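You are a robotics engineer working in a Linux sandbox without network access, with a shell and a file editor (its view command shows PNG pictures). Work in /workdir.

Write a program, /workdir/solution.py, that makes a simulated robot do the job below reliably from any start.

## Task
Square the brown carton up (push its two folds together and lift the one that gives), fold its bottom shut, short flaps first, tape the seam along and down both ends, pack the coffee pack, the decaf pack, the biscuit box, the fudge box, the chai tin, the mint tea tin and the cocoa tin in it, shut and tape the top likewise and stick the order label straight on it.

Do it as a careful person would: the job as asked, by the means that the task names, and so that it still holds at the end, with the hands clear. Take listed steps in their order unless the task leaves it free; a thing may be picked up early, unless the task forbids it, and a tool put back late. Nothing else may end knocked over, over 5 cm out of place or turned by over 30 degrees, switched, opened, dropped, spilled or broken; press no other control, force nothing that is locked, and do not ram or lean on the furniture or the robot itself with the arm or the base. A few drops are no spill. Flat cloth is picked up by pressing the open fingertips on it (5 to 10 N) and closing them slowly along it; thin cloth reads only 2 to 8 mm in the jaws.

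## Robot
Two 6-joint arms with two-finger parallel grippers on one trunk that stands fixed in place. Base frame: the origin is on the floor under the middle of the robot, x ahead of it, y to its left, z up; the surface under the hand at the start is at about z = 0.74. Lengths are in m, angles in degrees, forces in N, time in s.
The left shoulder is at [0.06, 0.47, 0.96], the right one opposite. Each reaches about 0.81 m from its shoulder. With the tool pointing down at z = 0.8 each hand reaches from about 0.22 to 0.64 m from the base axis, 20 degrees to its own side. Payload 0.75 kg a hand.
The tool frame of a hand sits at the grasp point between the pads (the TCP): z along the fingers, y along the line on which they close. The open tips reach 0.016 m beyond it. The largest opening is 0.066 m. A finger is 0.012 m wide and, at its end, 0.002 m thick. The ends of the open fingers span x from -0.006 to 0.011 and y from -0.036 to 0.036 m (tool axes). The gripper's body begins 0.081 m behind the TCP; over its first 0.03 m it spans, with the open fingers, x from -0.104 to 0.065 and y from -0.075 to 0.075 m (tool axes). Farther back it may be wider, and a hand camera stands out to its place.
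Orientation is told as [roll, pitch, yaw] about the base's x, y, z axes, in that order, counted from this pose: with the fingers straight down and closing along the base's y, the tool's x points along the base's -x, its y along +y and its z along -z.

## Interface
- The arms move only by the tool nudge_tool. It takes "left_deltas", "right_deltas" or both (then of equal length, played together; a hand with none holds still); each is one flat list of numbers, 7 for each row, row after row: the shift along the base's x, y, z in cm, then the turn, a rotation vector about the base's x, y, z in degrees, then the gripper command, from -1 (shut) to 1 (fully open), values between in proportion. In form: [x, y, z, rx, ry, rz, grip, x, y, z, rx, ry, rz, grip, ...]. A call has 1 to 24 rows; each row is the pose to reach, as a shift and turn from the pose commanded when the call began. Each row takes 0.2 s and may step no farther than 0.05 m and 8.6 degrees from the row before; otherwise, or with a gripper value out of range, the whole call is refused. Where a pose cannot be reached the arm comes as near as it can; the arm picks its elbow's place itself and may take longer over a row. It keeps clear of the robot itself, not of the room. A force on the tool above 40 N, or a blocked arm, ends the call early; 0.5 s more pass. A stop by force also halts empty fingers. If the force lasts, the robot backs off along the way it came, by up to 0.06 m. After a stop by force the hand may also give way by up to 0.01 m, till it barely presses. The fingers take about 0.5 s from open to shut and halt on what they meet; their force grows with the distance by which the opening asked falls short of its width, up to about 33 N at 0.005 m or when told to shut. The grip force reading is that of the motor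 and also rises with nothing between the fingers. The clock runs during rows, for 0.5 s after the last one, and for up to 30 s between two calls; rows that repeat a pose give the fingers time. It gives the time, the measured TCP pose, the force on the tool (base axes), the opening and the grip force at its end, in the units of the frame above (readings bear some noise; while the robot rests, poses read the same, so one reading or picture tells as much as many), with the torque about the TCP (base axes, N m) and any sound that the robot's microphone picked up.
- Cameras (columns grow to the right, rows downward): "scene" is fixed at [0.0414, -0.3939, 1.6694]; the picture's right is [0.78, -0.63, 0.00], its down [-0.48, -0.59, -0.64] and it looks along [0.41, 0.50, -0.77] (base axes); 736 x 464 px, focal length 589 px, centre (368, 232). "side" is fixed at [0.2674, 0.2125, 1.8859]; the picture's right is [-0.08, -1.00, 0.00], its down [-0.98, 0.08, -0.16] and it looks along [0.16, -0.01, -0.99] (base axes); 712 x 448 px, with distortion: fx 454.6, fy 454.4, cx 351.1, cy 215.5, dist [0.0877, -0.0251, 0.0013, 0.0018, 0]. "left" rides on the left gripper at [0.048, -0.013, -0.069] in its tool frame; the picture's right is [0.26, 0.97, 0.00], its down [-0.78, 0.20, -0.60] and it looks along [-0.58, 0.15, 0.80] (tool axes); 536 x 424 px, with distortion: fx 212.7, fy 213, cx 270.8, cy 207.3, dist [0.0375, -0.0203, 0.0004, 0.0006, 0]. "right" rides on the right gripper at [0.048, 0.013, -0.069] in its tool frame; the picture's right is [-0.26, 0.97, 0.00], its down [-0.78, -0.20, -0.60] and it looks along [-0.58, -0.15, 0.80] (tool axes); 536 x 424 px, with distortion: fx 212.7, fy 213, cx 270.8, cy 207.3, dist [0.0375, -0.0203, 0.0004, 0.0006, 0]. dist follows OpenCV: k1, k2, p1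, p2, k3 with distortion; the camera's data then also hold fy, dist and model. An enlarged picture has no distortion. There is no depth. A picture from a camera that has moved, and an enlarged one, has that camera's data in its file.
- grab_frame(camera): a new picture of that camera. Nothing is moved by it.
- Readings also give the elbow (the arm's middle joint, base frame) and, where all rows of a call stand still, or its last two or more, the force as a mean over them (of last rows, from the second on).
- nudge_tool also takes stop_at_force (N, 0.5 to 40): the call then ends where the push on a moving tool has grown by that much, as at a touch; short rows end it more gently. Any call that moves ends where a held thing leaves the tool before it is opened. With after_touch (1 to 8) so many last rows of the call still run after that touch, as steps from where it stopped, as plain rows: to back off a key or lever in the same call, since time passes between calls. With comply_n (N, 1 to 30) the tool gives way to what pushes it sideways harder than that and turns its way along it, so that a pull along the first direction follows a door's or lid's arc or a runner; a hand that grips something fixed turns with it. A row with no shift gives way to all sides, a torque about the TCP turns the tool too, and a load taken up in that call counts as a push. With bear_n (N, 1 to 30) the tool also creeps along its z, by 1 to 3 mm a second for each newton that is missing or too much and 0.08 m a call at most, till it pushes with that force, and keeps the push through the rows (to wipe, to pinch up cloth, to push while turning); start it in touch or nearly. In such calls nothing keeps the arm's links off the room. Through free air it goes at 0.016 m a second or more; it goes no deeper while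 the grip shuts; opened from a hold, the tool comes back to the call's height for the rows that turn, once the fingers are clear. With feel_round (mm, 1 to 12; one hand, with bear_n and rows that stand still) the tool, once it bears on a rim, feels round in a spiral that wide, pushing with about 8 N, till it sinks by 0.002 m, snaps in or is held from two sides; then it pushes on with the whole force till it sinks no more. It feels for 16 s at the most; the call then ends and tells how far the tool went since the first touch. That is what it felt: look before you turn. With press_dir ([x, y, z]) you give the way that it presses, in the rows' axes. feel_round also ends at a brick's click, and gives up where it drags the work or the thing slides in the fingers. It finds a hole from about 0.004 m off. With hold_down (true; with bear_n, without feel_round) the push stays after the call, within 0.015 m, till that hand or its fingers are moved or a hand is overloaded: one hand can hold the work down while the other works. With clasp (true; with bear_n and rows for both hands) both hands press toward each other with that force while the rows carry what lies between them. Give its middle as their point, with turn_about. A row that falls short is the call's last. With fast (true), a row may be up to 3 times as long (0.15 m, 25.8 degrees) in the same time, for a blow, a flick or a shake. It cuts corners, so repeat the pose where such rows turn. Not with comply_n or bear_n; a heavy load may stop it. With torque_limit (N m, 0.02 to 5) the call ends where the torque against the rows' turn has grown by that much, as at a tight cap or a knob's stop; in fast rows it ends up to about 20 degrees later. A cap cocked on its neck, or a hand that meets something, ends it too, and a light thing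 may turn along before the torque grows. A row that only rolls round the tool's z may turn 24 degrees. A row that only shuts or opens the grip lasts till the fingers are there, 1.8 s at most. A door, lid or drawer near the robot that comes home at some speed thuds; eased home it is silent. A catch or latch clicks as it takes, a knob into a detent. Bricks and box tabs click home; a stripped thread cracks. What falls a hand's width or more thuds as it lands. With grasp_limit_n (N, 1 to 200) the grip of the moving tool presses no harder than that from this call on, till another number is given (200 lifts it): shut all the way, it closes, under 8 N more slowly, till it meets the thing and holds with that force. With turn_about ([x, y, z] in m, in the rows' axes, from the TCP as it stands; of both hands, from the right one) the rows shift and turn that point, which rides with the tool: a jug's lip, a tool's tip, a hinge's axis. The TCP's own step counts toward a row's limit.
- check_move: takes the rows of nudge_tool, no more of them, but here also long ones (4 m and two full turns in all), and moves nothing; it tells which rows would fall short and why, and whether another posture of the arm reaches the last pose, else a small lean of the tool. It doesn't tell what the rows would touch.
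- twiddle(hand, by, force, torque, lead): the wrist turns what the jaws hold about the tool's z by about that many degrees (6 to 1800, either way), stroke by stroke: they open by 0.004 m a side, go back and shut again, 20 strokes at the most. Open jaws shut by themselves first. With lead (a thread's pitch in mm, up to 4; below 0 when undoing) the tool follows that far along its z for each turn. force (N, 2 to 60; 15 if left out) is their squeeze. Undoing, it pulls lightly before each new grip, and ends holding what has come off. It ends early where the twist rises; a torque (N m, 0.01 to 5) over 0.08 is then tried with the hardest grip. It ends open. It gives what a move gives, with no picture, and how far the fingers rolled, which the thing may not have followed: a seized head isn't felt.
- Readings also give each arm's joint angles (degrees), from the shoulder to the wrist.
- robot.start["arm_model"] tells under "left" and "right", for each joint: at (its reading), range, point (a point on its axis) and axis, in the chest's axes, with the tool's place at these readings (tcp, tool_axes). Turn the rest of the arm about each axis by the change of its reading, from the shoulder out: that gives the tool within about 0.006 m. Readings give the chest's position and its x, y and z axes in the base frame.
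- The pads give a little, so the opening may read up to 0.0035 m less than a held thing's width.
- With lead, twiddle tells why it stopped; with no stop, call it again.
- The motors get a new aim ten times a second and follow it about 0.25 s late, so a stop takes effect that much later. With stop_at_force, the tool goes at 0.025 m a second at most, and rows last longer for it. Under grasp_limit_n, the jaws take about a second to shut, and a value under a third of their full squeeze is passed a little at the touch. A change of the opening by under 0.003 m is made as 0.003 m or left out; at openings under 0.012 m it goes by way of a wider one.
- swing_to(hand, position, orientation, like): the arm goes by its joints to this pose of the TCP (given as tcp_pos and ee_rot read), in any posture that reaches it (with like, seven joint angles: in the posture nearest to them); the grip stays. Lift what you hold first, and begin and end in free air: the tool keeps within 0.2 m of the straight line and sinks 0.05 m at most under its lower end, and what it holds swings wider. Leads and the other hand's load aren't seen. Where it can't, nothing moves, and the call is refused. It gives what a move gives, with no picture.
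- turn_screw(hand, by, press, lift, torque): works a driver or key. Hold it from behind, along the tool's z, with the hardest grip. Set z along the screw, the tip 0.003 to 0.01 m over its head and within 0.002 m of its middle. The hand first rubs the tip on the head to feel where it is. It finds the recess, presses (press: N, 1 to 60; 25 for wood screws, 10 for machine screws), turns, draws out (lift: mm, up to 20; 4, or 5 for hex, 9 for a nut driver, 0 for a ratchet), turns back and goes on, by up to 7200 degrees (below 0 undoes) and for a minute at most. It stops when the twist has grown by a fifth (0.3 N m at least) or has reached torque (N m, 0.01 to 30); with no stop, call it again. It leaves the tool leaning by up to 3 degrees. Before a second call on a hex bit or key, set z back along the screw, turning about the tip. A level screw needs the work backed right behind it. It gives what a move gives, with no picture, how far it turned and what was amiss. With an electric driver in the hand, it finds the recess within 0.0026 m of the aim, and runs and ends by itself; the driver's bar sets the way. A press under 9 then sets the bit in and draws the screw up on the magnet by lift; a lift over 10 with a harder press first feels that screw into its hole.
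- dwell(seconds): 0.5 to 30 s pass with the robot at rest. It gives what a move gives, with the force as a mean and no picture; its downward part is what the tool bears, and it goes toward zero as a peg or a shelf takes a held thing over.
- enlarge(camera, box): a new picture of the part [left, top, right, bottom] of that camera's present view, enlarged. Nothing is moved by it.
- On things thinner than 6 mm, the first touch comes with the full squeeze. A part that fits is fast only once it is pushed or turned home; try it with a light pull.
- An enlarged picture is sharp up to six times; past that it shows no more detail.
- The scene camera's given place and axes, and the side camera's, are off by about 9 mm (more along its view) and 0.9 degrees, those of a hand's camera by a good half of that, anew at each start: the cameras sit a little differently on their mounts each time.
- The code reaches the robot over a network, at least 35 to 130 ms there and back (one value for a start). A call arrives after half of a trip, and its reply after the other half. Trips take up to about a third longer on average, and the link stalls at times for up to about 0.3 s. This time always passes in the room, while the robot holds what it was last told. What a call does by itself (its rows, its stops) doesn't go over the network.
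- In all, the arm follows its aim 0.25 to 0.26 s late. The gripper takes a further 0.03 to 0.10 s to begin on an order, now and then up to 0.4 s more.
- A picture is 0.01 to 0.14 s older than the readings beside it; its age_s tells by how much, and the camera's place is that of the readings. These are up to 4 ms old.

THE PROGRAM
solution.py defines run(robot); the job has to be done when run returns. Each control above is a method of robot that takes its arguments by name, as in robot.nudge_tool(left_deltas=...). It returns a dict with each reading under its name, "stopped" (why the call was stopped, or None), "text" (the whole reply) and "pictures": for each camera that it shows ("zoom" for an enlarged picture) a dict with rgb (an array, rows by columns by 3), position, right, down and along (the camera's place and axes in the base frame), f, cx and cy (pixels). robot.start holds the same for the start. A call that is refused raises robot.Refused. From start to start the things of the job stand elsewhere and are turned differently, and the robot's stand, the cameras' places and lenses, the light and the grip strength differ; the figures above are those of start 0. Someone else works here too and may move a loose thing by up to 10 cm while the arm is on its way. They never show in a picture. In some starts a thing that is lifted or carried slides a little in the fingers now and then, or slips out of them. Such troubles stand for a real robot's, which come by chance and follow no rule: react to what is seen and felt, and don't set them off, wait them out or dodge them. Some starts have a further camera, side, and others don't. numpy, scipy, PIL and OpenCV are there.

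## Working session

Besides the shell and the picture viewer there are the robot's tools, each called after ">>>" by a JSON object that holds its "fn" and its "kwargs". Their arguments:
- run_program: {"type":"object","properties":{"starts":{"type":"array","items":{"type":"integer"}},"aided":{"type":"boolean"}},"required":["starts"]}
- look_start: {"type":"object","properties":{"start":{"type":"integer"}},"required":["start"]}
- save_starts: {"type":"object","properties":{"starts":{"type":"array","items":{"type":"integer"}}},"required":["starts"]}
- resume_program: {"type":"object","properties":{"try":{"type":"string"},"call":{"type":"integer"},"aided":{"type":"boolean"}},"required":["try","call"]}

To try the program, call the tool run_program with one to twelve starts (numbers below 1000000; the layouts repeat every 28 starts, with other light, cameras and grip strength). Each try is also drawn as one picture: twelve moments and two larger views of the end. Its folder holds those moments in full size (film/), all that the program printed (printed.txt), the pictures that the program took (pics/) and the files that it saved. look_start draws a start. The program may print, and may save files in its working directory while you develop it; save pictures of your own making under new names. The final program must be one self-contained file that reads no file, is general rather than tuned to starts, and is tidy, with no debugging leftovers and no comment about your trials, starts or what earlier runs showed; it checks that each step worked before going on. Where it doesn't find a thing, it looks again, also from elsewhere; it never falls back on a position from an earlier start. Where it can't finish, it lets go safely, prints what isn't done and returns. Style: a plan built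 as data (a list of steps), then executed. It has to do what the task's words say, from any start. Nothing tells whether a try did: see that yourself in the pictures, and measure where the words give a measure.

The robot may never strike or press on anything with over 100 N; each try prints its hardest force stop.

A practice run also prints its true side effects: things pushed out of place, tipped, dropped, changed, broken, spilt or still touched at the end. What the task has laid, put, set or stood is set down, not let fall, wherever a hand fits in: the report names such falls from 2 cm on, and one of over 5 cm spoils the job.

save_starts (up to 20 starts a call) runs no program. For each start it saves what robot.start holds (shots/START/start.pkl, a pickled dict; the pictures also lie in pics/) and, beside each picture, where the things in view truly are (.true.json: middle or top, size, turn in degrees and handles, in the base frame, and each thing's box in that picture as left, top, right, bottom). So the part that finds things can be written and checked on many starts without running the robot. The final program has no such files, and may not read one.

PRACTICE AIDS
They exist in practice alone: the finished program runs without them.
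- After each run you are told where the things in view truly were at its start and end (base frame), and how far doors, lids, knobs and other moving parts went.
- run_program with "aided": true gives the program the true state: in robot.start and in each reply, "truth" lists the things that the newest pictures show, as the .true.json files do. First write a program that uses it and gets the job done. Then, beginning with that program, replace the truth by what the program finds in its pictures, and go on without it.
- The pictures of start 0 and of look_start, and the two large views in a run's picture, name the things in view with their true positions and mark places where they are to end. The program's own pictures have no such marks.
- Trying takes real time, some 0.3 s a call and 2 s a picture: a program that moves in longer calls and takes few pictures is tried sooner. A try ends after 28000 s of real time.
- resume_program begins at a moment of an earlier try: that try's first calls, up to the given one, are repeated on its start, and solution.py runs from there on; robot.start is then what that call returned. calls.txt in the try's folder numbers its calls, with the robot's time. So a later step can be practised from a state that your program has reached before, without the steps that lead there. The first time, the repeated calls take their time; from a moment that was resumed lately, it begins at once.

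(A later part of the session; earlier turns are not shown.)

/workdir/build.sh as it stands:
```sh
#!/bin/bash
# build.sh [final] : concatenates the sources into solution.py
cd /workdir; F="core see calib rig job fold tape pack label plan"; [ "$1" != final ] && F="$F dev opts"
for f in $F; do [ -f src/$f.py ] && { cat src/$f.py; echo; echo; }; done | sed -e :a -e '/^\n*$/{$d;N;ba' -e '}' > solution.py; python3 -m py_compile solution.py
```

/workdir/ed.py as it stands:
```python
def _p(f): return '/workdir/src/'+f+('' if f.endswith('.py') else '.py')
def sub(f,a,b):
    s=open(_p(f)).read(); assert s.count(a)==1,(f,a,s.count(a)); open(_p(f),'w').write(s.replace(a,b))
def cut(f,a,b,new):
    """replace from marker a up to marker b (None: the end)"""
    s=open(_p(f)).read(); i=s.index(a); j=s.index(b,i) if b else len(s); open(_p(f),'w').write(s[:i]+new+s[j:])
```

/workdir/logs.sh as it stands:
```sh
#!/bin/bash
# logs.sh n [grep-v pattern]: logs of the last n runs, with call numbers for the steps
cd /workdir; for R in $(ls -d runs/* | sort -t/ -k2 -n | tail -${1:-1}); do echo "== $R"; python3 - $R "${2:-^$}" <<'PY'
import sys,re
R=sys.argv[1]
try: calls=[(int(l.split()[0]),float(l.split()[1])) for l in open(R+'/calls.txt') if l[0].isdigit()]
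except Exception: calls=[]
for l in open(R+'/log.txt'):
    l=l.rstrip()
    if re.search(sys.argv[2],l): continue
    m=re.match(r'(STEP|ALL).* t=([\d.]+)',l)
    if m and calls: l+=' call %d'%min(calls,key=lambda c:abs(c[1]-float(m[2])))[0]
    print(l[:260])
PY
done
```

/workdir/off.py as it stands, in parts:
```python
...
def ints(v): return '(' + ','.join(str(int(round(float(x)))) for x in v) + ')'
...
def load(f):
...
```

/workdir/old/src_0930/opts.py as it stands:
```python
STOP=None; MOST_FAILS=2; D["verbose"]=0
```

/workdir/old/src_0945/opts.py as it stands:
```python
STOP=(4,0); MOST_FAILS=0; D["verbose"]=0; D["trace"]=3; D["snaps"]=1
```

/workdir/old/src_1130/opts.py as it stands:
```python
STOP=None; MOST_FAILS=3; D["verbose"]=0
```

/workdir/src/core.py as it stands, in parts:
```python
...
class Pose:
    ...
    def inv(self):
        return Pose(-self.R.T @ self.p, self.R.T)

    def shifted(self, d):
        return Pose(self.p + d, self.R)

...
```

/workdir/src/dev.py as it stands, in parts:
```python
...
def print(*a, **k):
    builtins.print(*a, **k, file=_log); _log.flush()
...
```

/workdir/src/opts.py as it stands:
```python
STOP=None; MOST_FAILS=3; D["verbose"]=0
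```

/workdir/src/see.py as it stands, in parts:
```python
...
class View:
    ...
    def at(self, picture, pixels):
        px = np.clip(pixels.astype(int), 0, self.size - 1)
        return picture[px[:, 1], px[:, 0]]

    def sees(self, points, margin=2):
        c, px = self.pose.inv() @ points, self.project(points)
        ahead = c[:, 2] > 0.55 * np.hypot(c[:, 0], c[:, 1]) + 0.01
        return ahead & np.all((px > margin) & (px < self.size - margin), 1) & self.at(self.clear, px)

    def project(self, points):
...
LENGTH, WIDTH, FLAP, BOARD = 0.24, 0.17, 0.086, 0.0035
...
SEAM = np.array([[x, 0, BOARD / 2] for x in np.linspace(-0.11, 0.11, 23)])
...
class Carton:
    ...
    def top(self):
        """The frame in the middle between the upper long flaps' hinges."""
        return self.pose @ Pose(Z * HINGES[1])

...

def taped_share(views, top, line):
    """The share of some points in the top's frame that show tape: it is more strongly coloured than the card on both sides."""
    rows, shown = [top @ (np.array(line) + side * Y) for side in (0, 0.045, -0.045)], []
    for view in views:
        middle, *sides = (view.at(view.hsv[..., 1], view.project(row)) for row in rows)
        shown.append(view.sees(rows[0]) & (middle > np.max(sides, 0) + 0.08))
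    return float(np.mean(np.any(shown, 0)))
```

View /workdir/v/a.png

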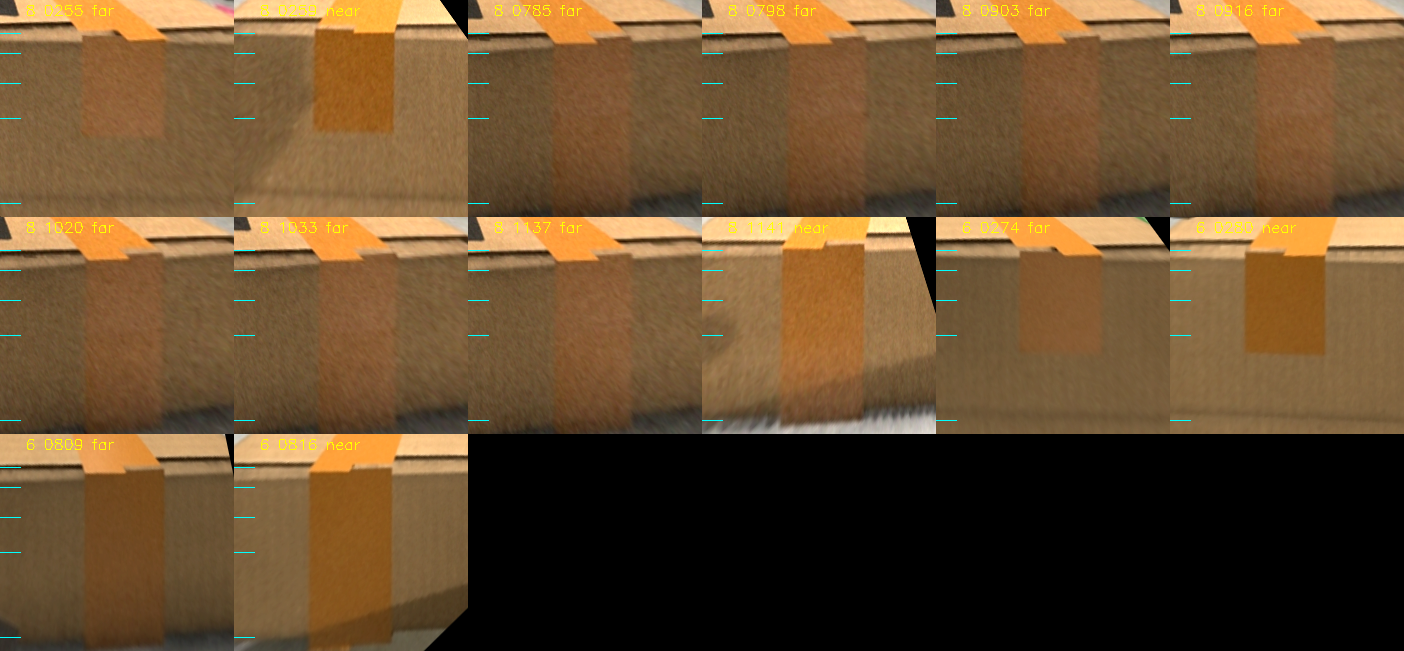

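```bash
cd /workdir; cat > /tmp/g.py <<'E'
from off import *
def meas(views,top,line):
    out=[]
    for view in views:
        rows=[np.mean([view.at(view.light,view.project(top@(np.array(line)+(side+d)*Y))) for d in np.linspace(-0.008,0.008,5)],0) for side in (0,0.048,-0.048)]
        red=[np.log(r[:,0]/r[:,1]) for r in rows]; sat=[1-r.min(1)/r.max(1) for r in rows]
        ok=view.sees(top@np.array(line))
        out.append((np.where(ok,red[0]-np.maximum(*red[1:]),-1),np.where(ok,sat[0]-np.maximum(*sat[1:]),-1)))
    r,s=np.max(out,0); return ints(100*np.percentile(r,[0,20,50,100])),ints(100*np.percentile(s,[0,20,50,100]))
for f in sorted(glob.glob('runs/141*/v*_tape.pkl')+glob.glob('runs/131*/v*_tape.pkl')):
    V,d=load(f); top=carton.top
    if len(V)>1:
        if carton.state[9]<45: top=top.shifted((FLAP-BOARD)*Z)
        print(f[5:21],'seam' if carton.state[9]>45 else 'OPEN',*meas(V,top,SEAM),end=' | ')
    else:
        end=1 if (top.inv()@V[0].pose.p)[0]>0 else -1
        print(end,*meas(V,top,[(end*0.1235,0,z) for z in np.linspace(-0.012,-0.03,7)]),end=' | ' if end>0 else '\n')
print()
for f in sorted(glob.glob('runs/141*/v01[5-9]*_watch.pkl')+glob.glob('runs/131*/v01[5-9]*_watch.pkl')):
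    V,d=load(f)
    if carton.state[9]>80: print(f[5:21],'BARE',*meas(V,carton.top,SEAM))
E
./py /tmp/g.py
```

```text
131_start0/v0259 seam (22,23,23,24) (33,33,34,35) | 1 (14,14,15,15) (13,13,14,15) | -1 (23,24,25,25) (32,33,33,35)
131_start0/v0296 OPEN (-5,-2,-1,17) (-4,-3,-1,7) | 131_start1/v0252 seam (22,22,23,23) (32,33,33,35) | 1 (12,13,13,13) (12,12,13,15) | -1 (23,23,23,23) (33,33,33,35)
131_start1/v0289 OPEN (-3,-2,-1,1) (-4,-2,-1,4) | 131_start1/v0817 seam (22,22,23,23) (32,33,33,35) | 1 (13,13,14,14) (12,12,13,13) | -1 (20,21,21,21) (28,28,29,29)
131_start2/v0260 seam (23,23,23,25) (33,34,34,35) | 1 (13,14,14,15) (12,13,13,16) | -1 (22,22,23,23) (27,28,31,33)
131_start2/v0295 OPEN (-6,-2,-2,5) (-6,-3,-2,4) | 131_start2/v0806 seam (23,23,23,25) (33,33,34,35) | 1 (13,13,14,14) (10,11,12,12) | -1 (17,17,17,19) (18,18,19,21)
131_start3/v0319 seam (22,23,23,24) (32,33,33,35) | 1 (14,15,16,16) (14,14,15,16) | -1 (22,22,22,23) (28,29,30,31)
131_start3/v0354 OPEN (-4,-2,-1,1) (-4,-3,-2,3) | 131_start3/v0833 seam (23,23,23,24) (33,33,34,35) | 1 (17,17,17,18) (17,17,17,18) | -1 (19,19,20,21) (22,23,24,26)
141_start6/v0271 seam (22,23,23,24) (32,33,33,34) | 1 (13,13,14,15) (13,13,13,15) | -1 (23,23,23,24) (32,33,33,35)
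141_start6/v0307 OPEN (-5,-3,-1,6) (-6,-3,-2,3) | 141_start6/v0806 seam (23,23,23,24) (33,33,34,35) | 1 (17,19,20,20) (21,22,22,24) | -1 (22,22,22,23) (29,30,30,32)
141_start7/v0253 seam (21,22,22,24) (31,32,33,35) | 1 (13,13,14,15) (14,14,15,17) | -1 (21,21,22,22) (27,28,29,31)
141_start7/v0285 OPEN (22,23,23,24) (31,32,34,35) | 141_start7/v0309 OPEN (-6,-2,-1,7) (-3,-2,-1,8) | 141_start7/v0795 seam (22,22,23,24) (32,32,33,35) | 1 (14,14,14,15) (13,13,14,15) | -1 (16,17,18,19) (18,20,21,22)
141_start8/v0252 seam (21,22,23,25) (32,33,34,37) | 1 (10,10,12,14) (8,9,11,13) | -1 (23,23,23,24) (31,32,33,34)
141_start8/v0288 OPEN (-3,-3,-1,3) (-5,-3,-1,3) | 141_start8/v0782 seam (21,22,23,24) (32,32,33,36) | 1 (12,13,13,13) (7,7,8,9) | 141_start8/v0795 seam (21,22,23,25) (31,33,33,36) | 1 (10,10,12,13) (6,7,8,10) | 141_start8/v0900 seam (21,22,23,24) (32,33,33,35) | 1 (9,11,11,13) (5,6,8,10) | 141_start8/v0913 seam (22,22,23,24) (32,33,33,35) | 1 (9,11,12,13) (5,7,8,8) | 141_start8/v1017 seam (22,22,23,24) (32,32,33,35) | 1 (11,12,13,15) (7,8,8,12) | 141_start8/v1030 seam (22,22,23,25) (32,33,33,35) | 1 (10,11,12,13) (6,6,7,10) | 141_start8/v1134 seam (22,22,23,24) (32,33,33,35) | 1 (10,11,12,15) (6,7,8,10) | -1 (20,20,20,22) (24,25,25,27)

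131_start0/v0168 BARE (-6,-1,-1,0) (-11,-2,-1,0)
131_start1/v0166 BARE (-5,-1,-1,1) (-7,-2,-1,0)
131_start2/v0166 BARE (-4,-2,-1,0) (-9,-2,-2,0)
141_start6/v0172 BARE (-4,-1,-1,-1) (-8,-2,-2,0)
141_start7/v0168 BARE (-5,-2,-1,0) (-9,-2,-1,0)
141_start8/v0166 BARE (-2,-2,-1,1) (-7,-3,-2,2)
```

```bash
cd /workdir; cat > /tmp/e.py <<'E'
from ed import *
cut('see','def taped_share',None,'''def taped_share(views, top, line):
    """The share of some points in the top's frame that show tape: it is redder than the card on both sides."""
    def redness(view, side):
        rgb = np.mean([view.at(view.light, view.project(top @ (np.array(line) + y * Y))) for y in side + np.linspace(-0.008, 0.008, 5)], 0)
        return np.log((rgb[:, 0] + 0.01) / (rgb[:, 1] + 0.01))
    shown = [view.sees(top @ line) & (redness(view, 0) > np.maximum(redness(view, 0.048), redness(view, -0.048)) + 0.055) for view in views]
    return float(np.mean(np.any(shown, 0)))
''')
E
./py /tmp/e.py; echo 'STOP=(3,0); MOST_FAILS=0; D["verbose"]=0; D["trace"]=3; D["snaps"]=1' > src/opts.py; ./build.sh; grep -v "confirm True" runs/141_start4/log.txt | head -30 | cut -c1-170
```

```text
STEP 0.0 survey  t=0.0
   pick_out True q0.96 orde(6,0,-90)
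   pick_out True q0.97 coff(0,-1,1)
    tape(7,0,1) orde(6,0,-90) coff(0,-1,1) deca(-1,1,1) bisc(1,1,0) fudg(4,1,0) chai(3,1,-2) mint(1,1,0) coco(3,2,0) est (403,-170,747) y0 sh2 U(0,0,0,0) | err(3,0,0) 0.3
STEP 1.0 make_room  t=31.2
   pick_out True q0.92 bisc(1,2,1)
   lifted biscuit box t=78 left g(25,0,28) z(0,0,-100) o43.3
   spare place biscuit box (590,325,30)
   set down t=93.1 | l p(611,338,770) e(0,1,2) r0.5 F(-8,2,2) o66.0
   lifted fudge box t=112 right g(-19,0,25) z(54,0,-84) o43.6
   spare place fudge box (615,-275,0)
   set down t=119.8 | r p(597,-272,765) e(0,3,0) r0.3 F(1,0,0) o65.7
STEP 2.0 square  t=121.5
   watch t=164 m0.98 q0.95 n2 est (398,34,792) y6 sh34 U(0,0,0,0) | err(2,0,1) 0.6 up(10,1,0) phi34 
STEP 2.1 check false t=163.6
   FAILED t=163.6 | l p(403,166,1078) e(3,-5,2) r0.8 F(1,0,-3) o65.8 | r p(404,-348,1077) e(3,-1,2) r0.6 F(-5,1,-3) o65.7
    est (398,34,792) y6 sh34 U(0,0,0,0) | err(2,0,1) 0.6 up(10,1,0) phi34 
square the carton up: it didn't work
   watch t=172 m0.97 q0.91 n2 est (398,33,792) y6 sh34 U(0,0,0,0) | err(2,-1,1) 0.7 up(10,1,0) phi34 
   recovered t=172
STEP 2.1 check false t=172.3
STEP 2.0 square  t=172.3
   FAILED t=213.6 | l p(299,372,1081) e(0,1,5) r1.1 F(5,1,2) o66.0 | r p(307,-161,1092) e(-2,1,3) r1.5 F(5,3,3) o65.7
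    est (392,100,829) y6 sh88 U(0,0,0,0) | err(1,-135,23) 1.5 up(10,1,0) phi32 
square the carton up: the carton isn't as it should be
square the carton up: the carton isn't as it should be
square the carton up: the carton isn't as it should be
NOT DONE square the carton up
```

>>> {"fn": "resume_program", "kwargs": {"try": "141_start5", "call": 22, "aided": true}}

```text
start 5: the program ran to its end; ended at 47 s after 37 calls; force stops 0; side effects: tp carton back is still touched; tp carton left is still touched; picture: runs/142_start5/film.png
truly, at the start (base frame, m): brown carton middle [0.404, 0.02, 0.742], turned -68.0 degrees; coffee pack middle [0.341, 0.291, 0.757], turned -17.0 degrees; brown carton inside top [0.363, 0.004, 0.828], turned -68.0 degrees; decaf pack middle [0.584, 0.496, 0.757], turned 74.0 degrees; biscuit box middle [0.338, 0.536, 0.755], turned -69.0 degrees; fudge box middle [0.477, 0.248, 0.754], turned 46.0 degrees; chai tin middle [0.311, 0.382, 0.758], turned -159.0 degrees; mint tea tin middle [0.62, 0.116, 0.758], turned -107.0 degrees; cocoa tin middle [0.423, 0.417, 0.758], turned -43.0 degrees; order label middle [0.686, -0.288, 0.815], turned -70.0 degrees; brown carton left bottom flap middle [0.308, 0.019, 0.749], turned to 0.0 degrees (shut 90.0, open 0.0); brown carton front bottom flap middle [0.317, -0.015, 0.742], turned to 0.0 degrees (shut 90.0, open 0.0); brown carton left wall middle [0.391, 0.053, 0.749], turned to 2.0 degrees (shut 90.0, open 0.0); brown carton back bottom flap middle [0.381, -0.172, 0.752], turned to 0.0 degrees (shut 90.0, open 0.0); brown carton left top flap middle [0.474, 0.087, 0.749], turned to 0.0 degrees (shut 90.0, open 0.0); brown carton front top flap middle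 [0.491, 0.056, 0.742], turned to 0.0 degrees (shut 90.0, open 0.0)
truly, at the end (base frame, m): brown carton middle [0.403, 0.025, 0.742], turned -68.0 degrees; coffee pack middle [0.341, 0.291, 0.757], turned -17.0 degrees; brown carton inside top [0.361, 0.008, 0.829], turned -68.0 degrees; decaf pack middle [0.584, 0.496, 0.757], turned 74.0 degrees; biscuit box middle [0.338, 0.536, 0.755], turned -69.0 degrees; fudge box middle [0.477, 0.248, 0.754], turned 46.0 degrees; chai tin middle [0.311, 0.382, 0.758], turned -159.0 degrees; mint tea tin middle [0.62, 0.116, 0.758], turned -107.0 degrees; cocoa tin middle [0.423, 0.417, 0.758], turned -43.0 degrees; order label middle [0.686, -0.288, 0.815], turned -70.0 degrees; brown carton right wall middle [0.48, -0.165, 0.745], turned to 2.6 degrees (shut 90.0, open 0.0); brown carton back wall middle [0.467, -0.133, 0.753], turned to 177.4 degrees (shut 90.0, open 0.0); brown carton left wall middle [0.389, 0.057, 0.75], turned to 2.6 degrees (shut 90.0, open 0.0); brown carton right top flap middle [0.564, -0.131, 0.745], turned to -0.0 degrees (shut 90.0, open 0.0); brown carton right bottom flap middle [0.397, -0.199, 0.745], turned to -0.0 degrees (shut 90.0, open 0.0); brown carton left top flap middle [0.473, 0.091, 0.75], turned to 0.0 degrees (shut 90.0, open 0.0)
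truly, parts that move: brown carton left bottom flap turns from 90 (shut) to 0 (open) degrees: 0 at the start, 0 to 0 on the way, 0 at the end; brown carton front bottom flap turns from 90 (shut) to 0 (open) degrees: 0 at the start, 0 to 0 on the way, 0 at the end; brown carton left wall turns from 90 (shut) to 0 (open) degrees: 2 at the start, 2 to 2.6 on the way, 2.6 at the end; brown carton back bottom flap turns from 90 (shut) to 0 (open) degrees: 0 at the start, 0 to 0 on the way, 0 at the end; brown carton left top flap turns from 90 (shut) to 0 (open) degrees: 0 at the start, 0 to 0 on the way, 0 at the end; brown carton front top flap turns from 90 (shut) to 0 (open) degrees: 0 at the start, 0 to 0 on the way, 0 at the end; brown carton back top flap turns from 90 (shut) to 0 (open) degrees: 0 at the start, 0 to 0 on the way, 0 at the end; brown carton back wall turns from 90 (shut) to 0 (open) degrees: 178 at the start, 177.4 to 178 on the way, 177.4 at the end
```

```bash
cd /workdir; ./logs.sh 1 | cut -c1-200 | head -32; ls runs/142*/s0*.png | wc -l
```

```text
== runs/142_start5
resume (np.float64(0.0), (2, 0))
STEP 2.0 square  t=29.2 call 22
   t=34.2 l tip(358,148,820) e(0,1,0) F(4,-3,-1) box(436,-58,747) x(-38,93,0) phi2
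   t=35.4 l tip(358,148,821) e(1,1,0) F(4,-4,-2) box(436,-58,747) x(-38,93,0) phi2
   t=38.0 l tip(356,149,743) e(-1,2,2) F(-1,2,2) r tip(506,-228,752) e(0,-1,6) F(-4,-3,11) box(436,-58,747) x(-38,93,0) phi2
   t=43.0 l tip(358,148,742) e(-2,8,0) F(-12,15,12) r tip(503,-218,760) e(1,-2,0) F(1,0,-4) box(435,-56,747) x(-37,93,0) phi2
   t=44.5 l tip(359,143,742) e(-1,3,0) F(-6,11,1) r tip(502,-213,762) e(1,2,2) F(5,-7,-5) box(434,-52,747) x(-38,93,0) phi2
   t=46.0 l tip(359,142,743) e(-1,2,0) F(-12,21,5) r tip(503,-213,763) e(1,3,3) F(9,-16,-8) box(434,-53,747) x(-38,93,0) phi3
  >> t=47.4 stopped in row 2 (right hand): the arm was blocked (hand on something outside); the commanded pose is now the measured one
   FAILED t=47.4 | l p(360,147,758) e(0,0,0) r0.0 F(-1,1,0) o7.9 | r p(505,-219,778) e(0,0,0) r0.0 F(2,1,0) o66.1
    est (439,-58,747) y22 sh2 U(0,0,0,0) | err(4,-4,-1) -0.6 up(9,4,0) phi3
quit: stopped in row 2 (right hand): the arm was blocked (hand on something outside); the commanded pose is now the measured one
7
```

```bash
cd /workdir && ls src && wc -l src/*.py && cat src/opts.py && cat src/fold.py
```

```text
calib.py
core.py
dev.py
fold.py
job.py
label.py
opts.py
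pack.py
plan.py
rig.py
see.py
tape.py
    83 src/calib.py
   244 src/core.py
   202 src/dev.py
   272 src/fold.py
   217 src/job.py
    69 src/label.py
     1 src/opts.py
   225 src/pack.py
    79 src/plan.py
   197 src/rig.py
   446 src/see.py
   153 src/tape.py
  2188 total
STOP=(3,0); MOST_FAILS=0; D["verbose"]=0; D["trace"]=3; D["snaps"]=1
# ---------------------------------------------------------------- the job: the carton


def on_flap(top, outward, along, fold, radius, off=0.0):
    """A point on an upper flap's outer face, or so far off it, and that face's normal; `outward` tells which flap."""
    hinge = outward * (vec(LENGTH, WIDTH, 0) + BOARD) / 2 + along + Z * (HINGES[int(outward[1] != 0)] - HINGES[1])
    c, s = math.cos(math.radians(fold)), math.sin(math.radians(fold))
    normal = outward * c + Z * s
    return top @ (hinge + radius * (Z * c - outward * s) + (BOARD + off) * normal), top.R @ normal


def pinch(flap, along, depth, skew, roll):
    """The tool pose that has a flap between the pads, so far from its free edge."""
    return flap.pose @ Pose((along, 0, FLAP - depth), tool_axes(rot(Y, skew) @ -Z, roll * Y))


class Folder(Eyes):
    """Squares, moves, folds and turns the carton."""

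    def square(self):
        """Pushes the flat carton's folds together, raises the one that gives and creases the tube open.

        It gives only to a push between its two layers, so the fingertips find their height from the table.
        """
        rig, left, right, carton = self.rig, self.left, self.right, self.carton
        base = lambda: Pose(vec(*carton.state[:2], TABLE), rot(Z, carton.state[2]))

        def fence(shear, x):
            up = np.interp(shear, [62, 100], [0, 0.065])
            axes = tool_axes(lean(np.interp(shear, [30, 62, 100], [18, 24, 58]), -90), Y)
            return base() @ fingertip(vec(x, 0.124 - up / math.tan(math.radians(shear)), 0.004 + up), axes, -0.004)

        def straddle(shear, forward, up=0.0):
            fold = vec(0, -0.117, 0.003 + up) - WIDTH * rot(X, -shear) @ Y
            return base() @ fingertip(fold, rot(X, np.interp(shear, [10, 90], [15, 40])) @ tool_axes(lean(forward, 0), Y), -0.033)

        def plan():
            shear, across = carton.state[SHEAR] if carton.state[SHEAR] > 6 else FLAT, base().R[:, 1]
            room = rig.clearance(left, 0.008, self.obstacles(carton)[1:])
            stand = lambda x: fence(shear, x).shifted(0.008 * across + 0.003 * Z)
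            places = [(less(ease(left, [stand(x), fence(100, x)], room), 100 * abs(x)), x) for x in (0, -0.015, 0.015, -0.03, 0.03)]
            if all(score is None for score, _ in places):
                self.fetch(min(self.goods.values(), key=lambda item: item.gap(stand(0).p)))
                return plan()
            x = best_of(places, "hold the carton's fold")
            forward = best_of([(less(ease(right, [straddle(s, f) for s in (FLAT, 60, 133)], enough=5), abs(f - 8) / 10), f)
                               for f in (0, 8, 15, 22, 30, 38)], "reach the carton's fold")
            return {left: [stand(x).shifted(0.075 * Z)], right: [straddle(shear, forward).shifted(0.07 * Z - 0.013 * across)]}, (shear, x, forward)

        def squeeze(*shears):
            """Takes the fingers along with the folds; gives how far they are apart in the end."""
            rig.follow({left: [fence(s, x) for s in shears], right: [straddle(s, forward, up) for s in shears]}, speed=0.07, touching=self.arms,
                       loads={left: [-0.85 * (push(s) @ across) * across - np.interp(s, [55, 62], [4, 0]) * Z for s in shears],
                              right: [push(s) for s in shears]})
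            return norm(left.pose @ vec(0.0025, 0, 0.016) - right.pose @ vec(0.0025, -0.033, 0.016))

        first, x, forward = self.approach(carton, plan)
        across, up = base().R[:, 1], (0, -0.0015, 0.0015, 0)[self.attempt]
        ready = {left: fence(first, x).shifted(0.008 * across + 0.003 * Z), right: straddle(first, forward).shifted(-0.013 * across)}
        push = lambda s: (base().R @ unit(LENGTH * Y + WIDTH * rot(X, -s) @ Y) * np.interp(s, [10, 20, 45, 90], [21, 15, 8, 3])
                          - np.interp(s, [80, 100], [0, 6]) * Z)
        rig.grip(left, 0.008, grasp_limit_n=200)
        rig.follow({arm: [pose] for arm, pose in ready.items()}, speed=0.1)
        rig.settle(left, right, within=0.003)
        if first == FLAT:
            rig.follow({left: [ready[left].shifted(-0.005 * Z)], right: [ready[right].shifted(-0.011 * Z)]},
                       loads=dict.fromkeys(self.arms, -2 * Z), speed=0.03, touching=self.arms)
            up += (right.pose @ vec(0.0025, -0.033, 0.016))[2] - TABLE - 0.006 * math.sin(math.radians(forward))
            rig.move(right, ready[right].shifted(up * Z), speed=0.03)
            rig.settle(right, within=0.001)
        rig.follow({left: [fence(first, x)], right: [straddle(first, forward, up)]}, loads={left: -4 * Z}, speed=0.03, touching=self.arms)
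        apart = squeeze(first, first)
        if first == FLAT and not 0.005 < apart - squeeze(10, 20, 30) < 0.026:
            squeeze(20, 10, first)
            rig.follow({arm: [pose, pose.shifted(0.08 * Z)] for arm, pose in ready.items()}, touching=self.arms)
            raise Failed("the fold doesn't give")
        squeeze(*[s for s in (10, 20, 30, 40, 50, 55, 62, 70, 80, 90, 100) if s > (30 if first == FLAT else first)])
        rig.push(left, left.aim.shifted(0.02 * across), left.aim.shifted(0.14 * across + 0.06 * Z), speed=0.2)
        rig.push(right, *[straddle(s, forward) for s in (110, 120, 133)], load=[push(s) for s in (110, 120, 133)], speed=0.07)
        rig.wait(8)
        rig.push(right, *[straddle(s, forward) for s in (125, 115, 105, 95, 85)], load=np.outer([-5, -5, -4, -2, 0], Z), speed=0.08)
        rig.move(right, right.aim.back(0.06))
        carton.expect(SHEAR, 88)
        self.watch()

    def is_square(self):
        return abs(self.carton.state[SHEAR] - 90) < 10

    def carry_by_flap(self, options, way, what):
        """Pinches a flap in the easiest of some manners and takes the carton along a way.

        A manner is (cost, arm, flap, how far the pinch may bend it at first, along, depth, skew, roll).
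        """
        rig, carton = self.rig, self.carton
        hover = lambda pose, distance: pose.back(distance).shifted(0.02 * Z)

        def plan():
            scored, around = [], self.obstacles(carton)
            for cost, arm, number, bend, *manner in options:
                flap = carton.pieces[number]
                pose = pinch(flap, *manner)
                first = pose.turned(flap.pose.R[:, 0], bend)
                poses = [place @ carton.pose.inv() @ pose for place in way()]
                score = ease(arm, [hover(first, 0.06), first] + poses + [poses[-1].back(0.06)], enough=4)
                beside = [block for piece in carton.pieces[4:] if piece is not flap for block in piece.bulk()]
                if score and ease(arm, [first], rig.clearance(arm, 0.045, beside)) and ease(arm, poses, rig.clearance(arm, 0.045, around)):
                    scored.append((score - cost, (arm, first, pose)))
            arm, first, _ = choice = best_of(scored, what)
            return {arm: [hover(first, 0.045)]}, choice

        arm, first, pose = self.approach(carton, plan)
        rig.move(arm, first, speed=0.08, grip=jaws(0.045))
        if rig.grip(arm, 0, grasp_limit_n=200) < 0.0008:
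            raise Failed("the flap isn't between the fingers")
        rig.push(arm, *[place @ carton.pose.inv() @ pose for place in way()], speed=0.1, spin=35)
        rig.grip(arm, 0.04, hold=2)
        rig.move(arm, arm.aim.back(0.06))

    def stand_up(self):
        """Stands the tube on the work spot with its bottom flaps up."""
        carton = self.carton
        end = Pose(vec(*SPOT, TABLE + HINGES[1] + FLAP), np.column_stack([Y, X, -Z]))
        half = vec(LENGTH / 2 + BOARD, WIDTH / 2 + BOARD, HINGES[1] + FLAP)

        def way():
            poses = [carton.pose.toward(end, t) for t in np.linspace(0, 1, 17)]
            return [Pose(vec(*pose.p[:2], TABLE + np.abs(pose.R[2]) @ half + 0.04), pose.R) for pose in poses] + [end]

        self.carry_by_flap([(abs(skew - 30) / 10 + 80 * along - bend / 4, arm, LOWER[1], bend, -arm.side * along, 0.012, -arm.side * skew, roll)
                            for arm, bend, along, skew, roll in product(self.arms, (0, -8, -14), (0, 0.025, 0.06), (30, 45), (1, -1))],
                           way, "stand the carton up")
        carton.lying = False
        carton.arrange(np.r_[SPOT, 90, 90, np.zeros(8)])
        self.watch()

    def is_standing(self):
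        return not self.carton.lying

    def shift(self, yaw, lift):
        """Brings the carton onto the work spot at a yaw, by an upright long flap."""
        carton = self.carton
        end = lambda: Pose(vec(*SPOT, carton.pose.p[2]), rot(Z, yaw))
        way = lambda: [carton.pose.toward(end(), t).shifted(lift * Z) for t in np.linspace(0, 1, 7)] + [end()]
        for _ in range(4):
            if carton.pose.is_near(end(), 0.015, 5) or self.are_folded(LONG, 25):
                return
            self.carry_by_flap([(abs(skew) / 20 + abs(carton.state[flap]) / 3, arm, flap, 0, 0, 0.016, skew, roll) for arm in self.arms
                                for flap in LONG for skew in (0, -20, 20, -35, 35) for roll in (1, -1)], way, "move the carton")
            carton.expect([0, 1, 2], [*SPOT, yaw])
            self.watch()
        raise Failed("the carton doesn't get to the work spot")

    def fold_short(self, most, slants):
        """Folds both short flaps in, past level, and holds them there till the creases keep them down."""
        rig, carton = self.rig, self.carton

        def hand(arm, fold, off=0.0):
            top = carton.top.turned(Z, 180 * (carton.state[2] < 0))
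            point, normal = on_flap(top, arm.side * X, -0.042 * Y, fold, 0.055, off)
            slant = np.tan(np.radians([np.interp(fold, [0, most], slants), 25]))
            return fingertip(point, top.R @ tool_axes(-vec(arm.side * slant[0], slant[1], 1), X)), normal

        def sweep(folds, force):
            rig.follow({arm: [hand(arm, fold)[0] for fold in folds] for arm in self.arms}, speed=0.08, touching=self.arms,
                       loads={arm: [-force(fold) * hand(arm, fold)[1] for fold in folds] for arm in self.arms})

        first = lambda: min(0, *carton.state[SHORT])
        self.approach(carton, lambda: ({arm: [hand(arm, first(), 0.03)[0].shifted(0.06 * Z)] for arm in self.arms}, None))
        rig.follow({arm: [arm.aim] * 3 + [hand(arm, first(), 0.014)[0]] for arm in self.arms}, grips=dict.fromkeys(self.arms, -1), grasp_limit_n=200)
        rig.settle(*self.arms, within=0.003)
        sweep(np.linspace(first(), most, 14), lambda fold: np.interp(fold, [0, 70], [0, 6.5]))
        rig.wait(8)
        sweep(np.linspace(most - 15, most / 2, 5), lambda fold: np.interp(fold, [most / 2 + 15, most - 15], [0, 3]))
        rig.follow({arm: [arm.aim.shifted(0.14 * Z)] for arm in self.arms})
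        carton.expect(SHORT, 0.61 * most)
        self.watch()

    def are_folded(self, flaps, least):
        return self.carton.state[flaps].min() > least

    def trap_short(self):
        """Wedges the springy short flaps down and folds one long flap over them, which then keeps them in."""
        rig, left, right, carton = self.rig, self.left, self.right, self.carton
        wedge = lambda: carton.top @ fingertip(vec(0.052, 0.015, -0.008), rot(Y, -20) @ tool_axes(lean(12, 90), -X), -0.034)

        def hand(fold):
            pose = max((fingertip(vec(0.097, (WIDTH + BOARD) / 2, 0.055), tool_axes(lean(45, 180), roll * Y)) for roll in (1, -1)), key=lambda p: p.R[2, 0])
            return carton.top @ pose.turned(X, fold, Y * (WIDTH + BOARD) / 2)

        first = lambda: hand(carton.state[LONG[0]])
        self.approach(carton, lambda: ({left: [wedge().shifted(0.14 * Z)], right: [first().back(0.065)]}, None))
        rig.follow({left: [wedge().shifted(0.06 * Z)], right: [first()]}, speed=0.08, grips={right: jaws(0.033)})
        if rig.grip(right, 0, grasp_limit_n=200) < 0.0008:
            raise Failed("the flap isn't between the fingers")
        rig.push(left, wedge(), load=-3 * Z)
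        rig.push(right, *map(hand, (10, 20, 30, 45)), load=-4 * Z, spin=25)
        rig.push(left, wedge().shifted(0.14 * Z), wedge().shifted(0.15 * Z + 0.1 * Y), speed=0.12)
        rig.push(right, hand(55), hand(70), load=-4 * Z, spin=25)
        rig.wait(4)
        rig.push(right, hand(55), hand(40), spin=25)
        rig.grip(right, 0.033, hold=2)
        rig.move(right, hand(40).back(0.07))
        carton.expect(LONG[0], 40)
        self.watch()

    def fold_long(self):
        """Folds both long flaps shut; the left hand stays on them, a finger on each.

        Stiff flaps are folded together, each backing the other; one that is creased is pinned down first.
        """
        rig, left, right, carton = self.rig, self.left, self.right, self.carton

        def hand(arm, share, off=0.0):
            first = carton.state[LONG[arm is right]]
            fold = np.interp(share, [0, 1], [np.interp(first, [-90, 0, 8, 48], [-90, 0, 0, 38]), 90])
            point, normal = on_flap(carton.top, arm.side * Y, X * (-0.027 if arm is left else -0.05), fold, np.interp(fold, [0, 45], [0.076, 0.064]), off)
            axes = carton.top.R @ tool_axes(lean(45 if arm is left else 52, -90 * arm.side), -X)
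            return fingertip(point, axes, -0.033 * (arm is left)), normal * np.clip(0.2 + 4.5 * share, 0, 1)

        def sweep(shares, forces):
            rig.follow({arm: [hand(arm, share)[0] for share in shares[arm]] for arm in self.arms}, speed=0.06, touching=self.arms,
                       loads={arm: [-force * hand(arm, share)[1] for share in shares[arm]] for arm, force in zip(self.arms, forces)})

        self.approach(carton, lambda: ({arm: [hand(arm, 0, 0.04)[0].shifted(0.04 * Z)] for arm in self.arms}, None))
        rig.follow({arm: [arm.aim] * 2 + [hand(arm, 0, 0.014)[0]] for arm in self.arms}, grips={right: -1}, grasp_limit_n=200)
        rig.settle(left, right, within=0.003)
        before, shares = carton.pose, np.linspace(0, 1, 10)
        if carton.state[LONG[0]] > 20:
            sweep({left: shares, right: [0]}, (7, 0))
            sweep({left: [1], right: shares}, (14, 7))
        else:
            sweep({left: shares, right: shares}, (7, 7))
        pivot = left.aim @ vec(0.0025, -0.033, 0.016)
        way = [left.aim.turned(carton.top.R[:, 1], 7, pivot).turned(Z, turn, pivot) for turn in (0, 13, 26, 38)] + [left.aim.turned(Z, 38, pivot)]
        rig.push(left, *way, load=np.outer([-7, -7, -7, -7, -15], Z), spin=25)
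        self.holding = left.aim
        rig.move(right, right.aim.shifted(0.015 * Z), right.aim.back(0.12).shifted(0.03 * Z))
        carton.expect(UPPER, 90)
        self.watch(right)
        if not (self.are_folded(LONG, 80) and before.is_near(carton.pose, 0.02, 6)):
            raise Failed("a long flap isn't held down")

    def turn_over(self):
        """Takes the carton between two fingertips below its middle, so that it swings over as it is lifted, and sets it down."""
        rig, carton = self.rig, self.carton

        def hand(arm, x, height, roll, off=0.0):
            along = lean(79, -90 * arm.side)
            axes = tool_axes(along, rot(along, roll * arm.side) @ (-arm.side * X))
            return carton.pose @ fingertip(vec(x, arm.side * (WIDTH / 2 + BOARD + off), TABLE + height - carton.pose.p[2]), axes)

        def go(*way, force=6.0, **options):
            rig.follow({arm: [hand(arm, *point) for point in way] for arm in self.arms}, speed=0.1, touching=self.arms,
                       loads={arm: -arm.side * force * carton.pose.R[:, 1] for arm in self.arms}, **options)

        self.approach(carton, lambda: ({arm: [hand(arm, 0.012, 0.15, 55, 0.06)] for arm in self.arms}, None))
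        rig.follow({arm: [arm.aim] * 3 + [hand(arm, 0.012, 0.101, 55, 0.012)] for arm in self.arms}, grips=dict.fromkeys(self.arms, -1), grasp_limit_n=200)
        rig.settle(*self.arms)
        go((0.012, 0.101, 55), hold=1)
        go((0.012, 0.21, 55))
        go((0.027, 0.21, 125), (0.042, 0.21, 170))
        go((0.042, 0.15, 170), hold=4)
        go((0.002, 0.12, 170), (-0.018, 0.0905, 170))
        go((-0.018, 0.0905, 170, 0.005), (-0.018, 0.11, 170, 0.04), (-0.018, 0.16, 170, 0.06), force=0.0)

    def is_open_side_up(self):
        """Whether the carton stands with its taped side out of sight."""
        carton = self.carton
        carton.expect(LOWER + UPPER, [90] * 4 + [0] * 4)
        if taped_share(self.watch(), carton.top.shifted((FLAP - BOARD) * Z), SEAM) > 0.5:
            carton.expect(LOWER + UPPER, [0] * 4 + [90] * 4)
        return not self.are_folded(LONG, 45)
```

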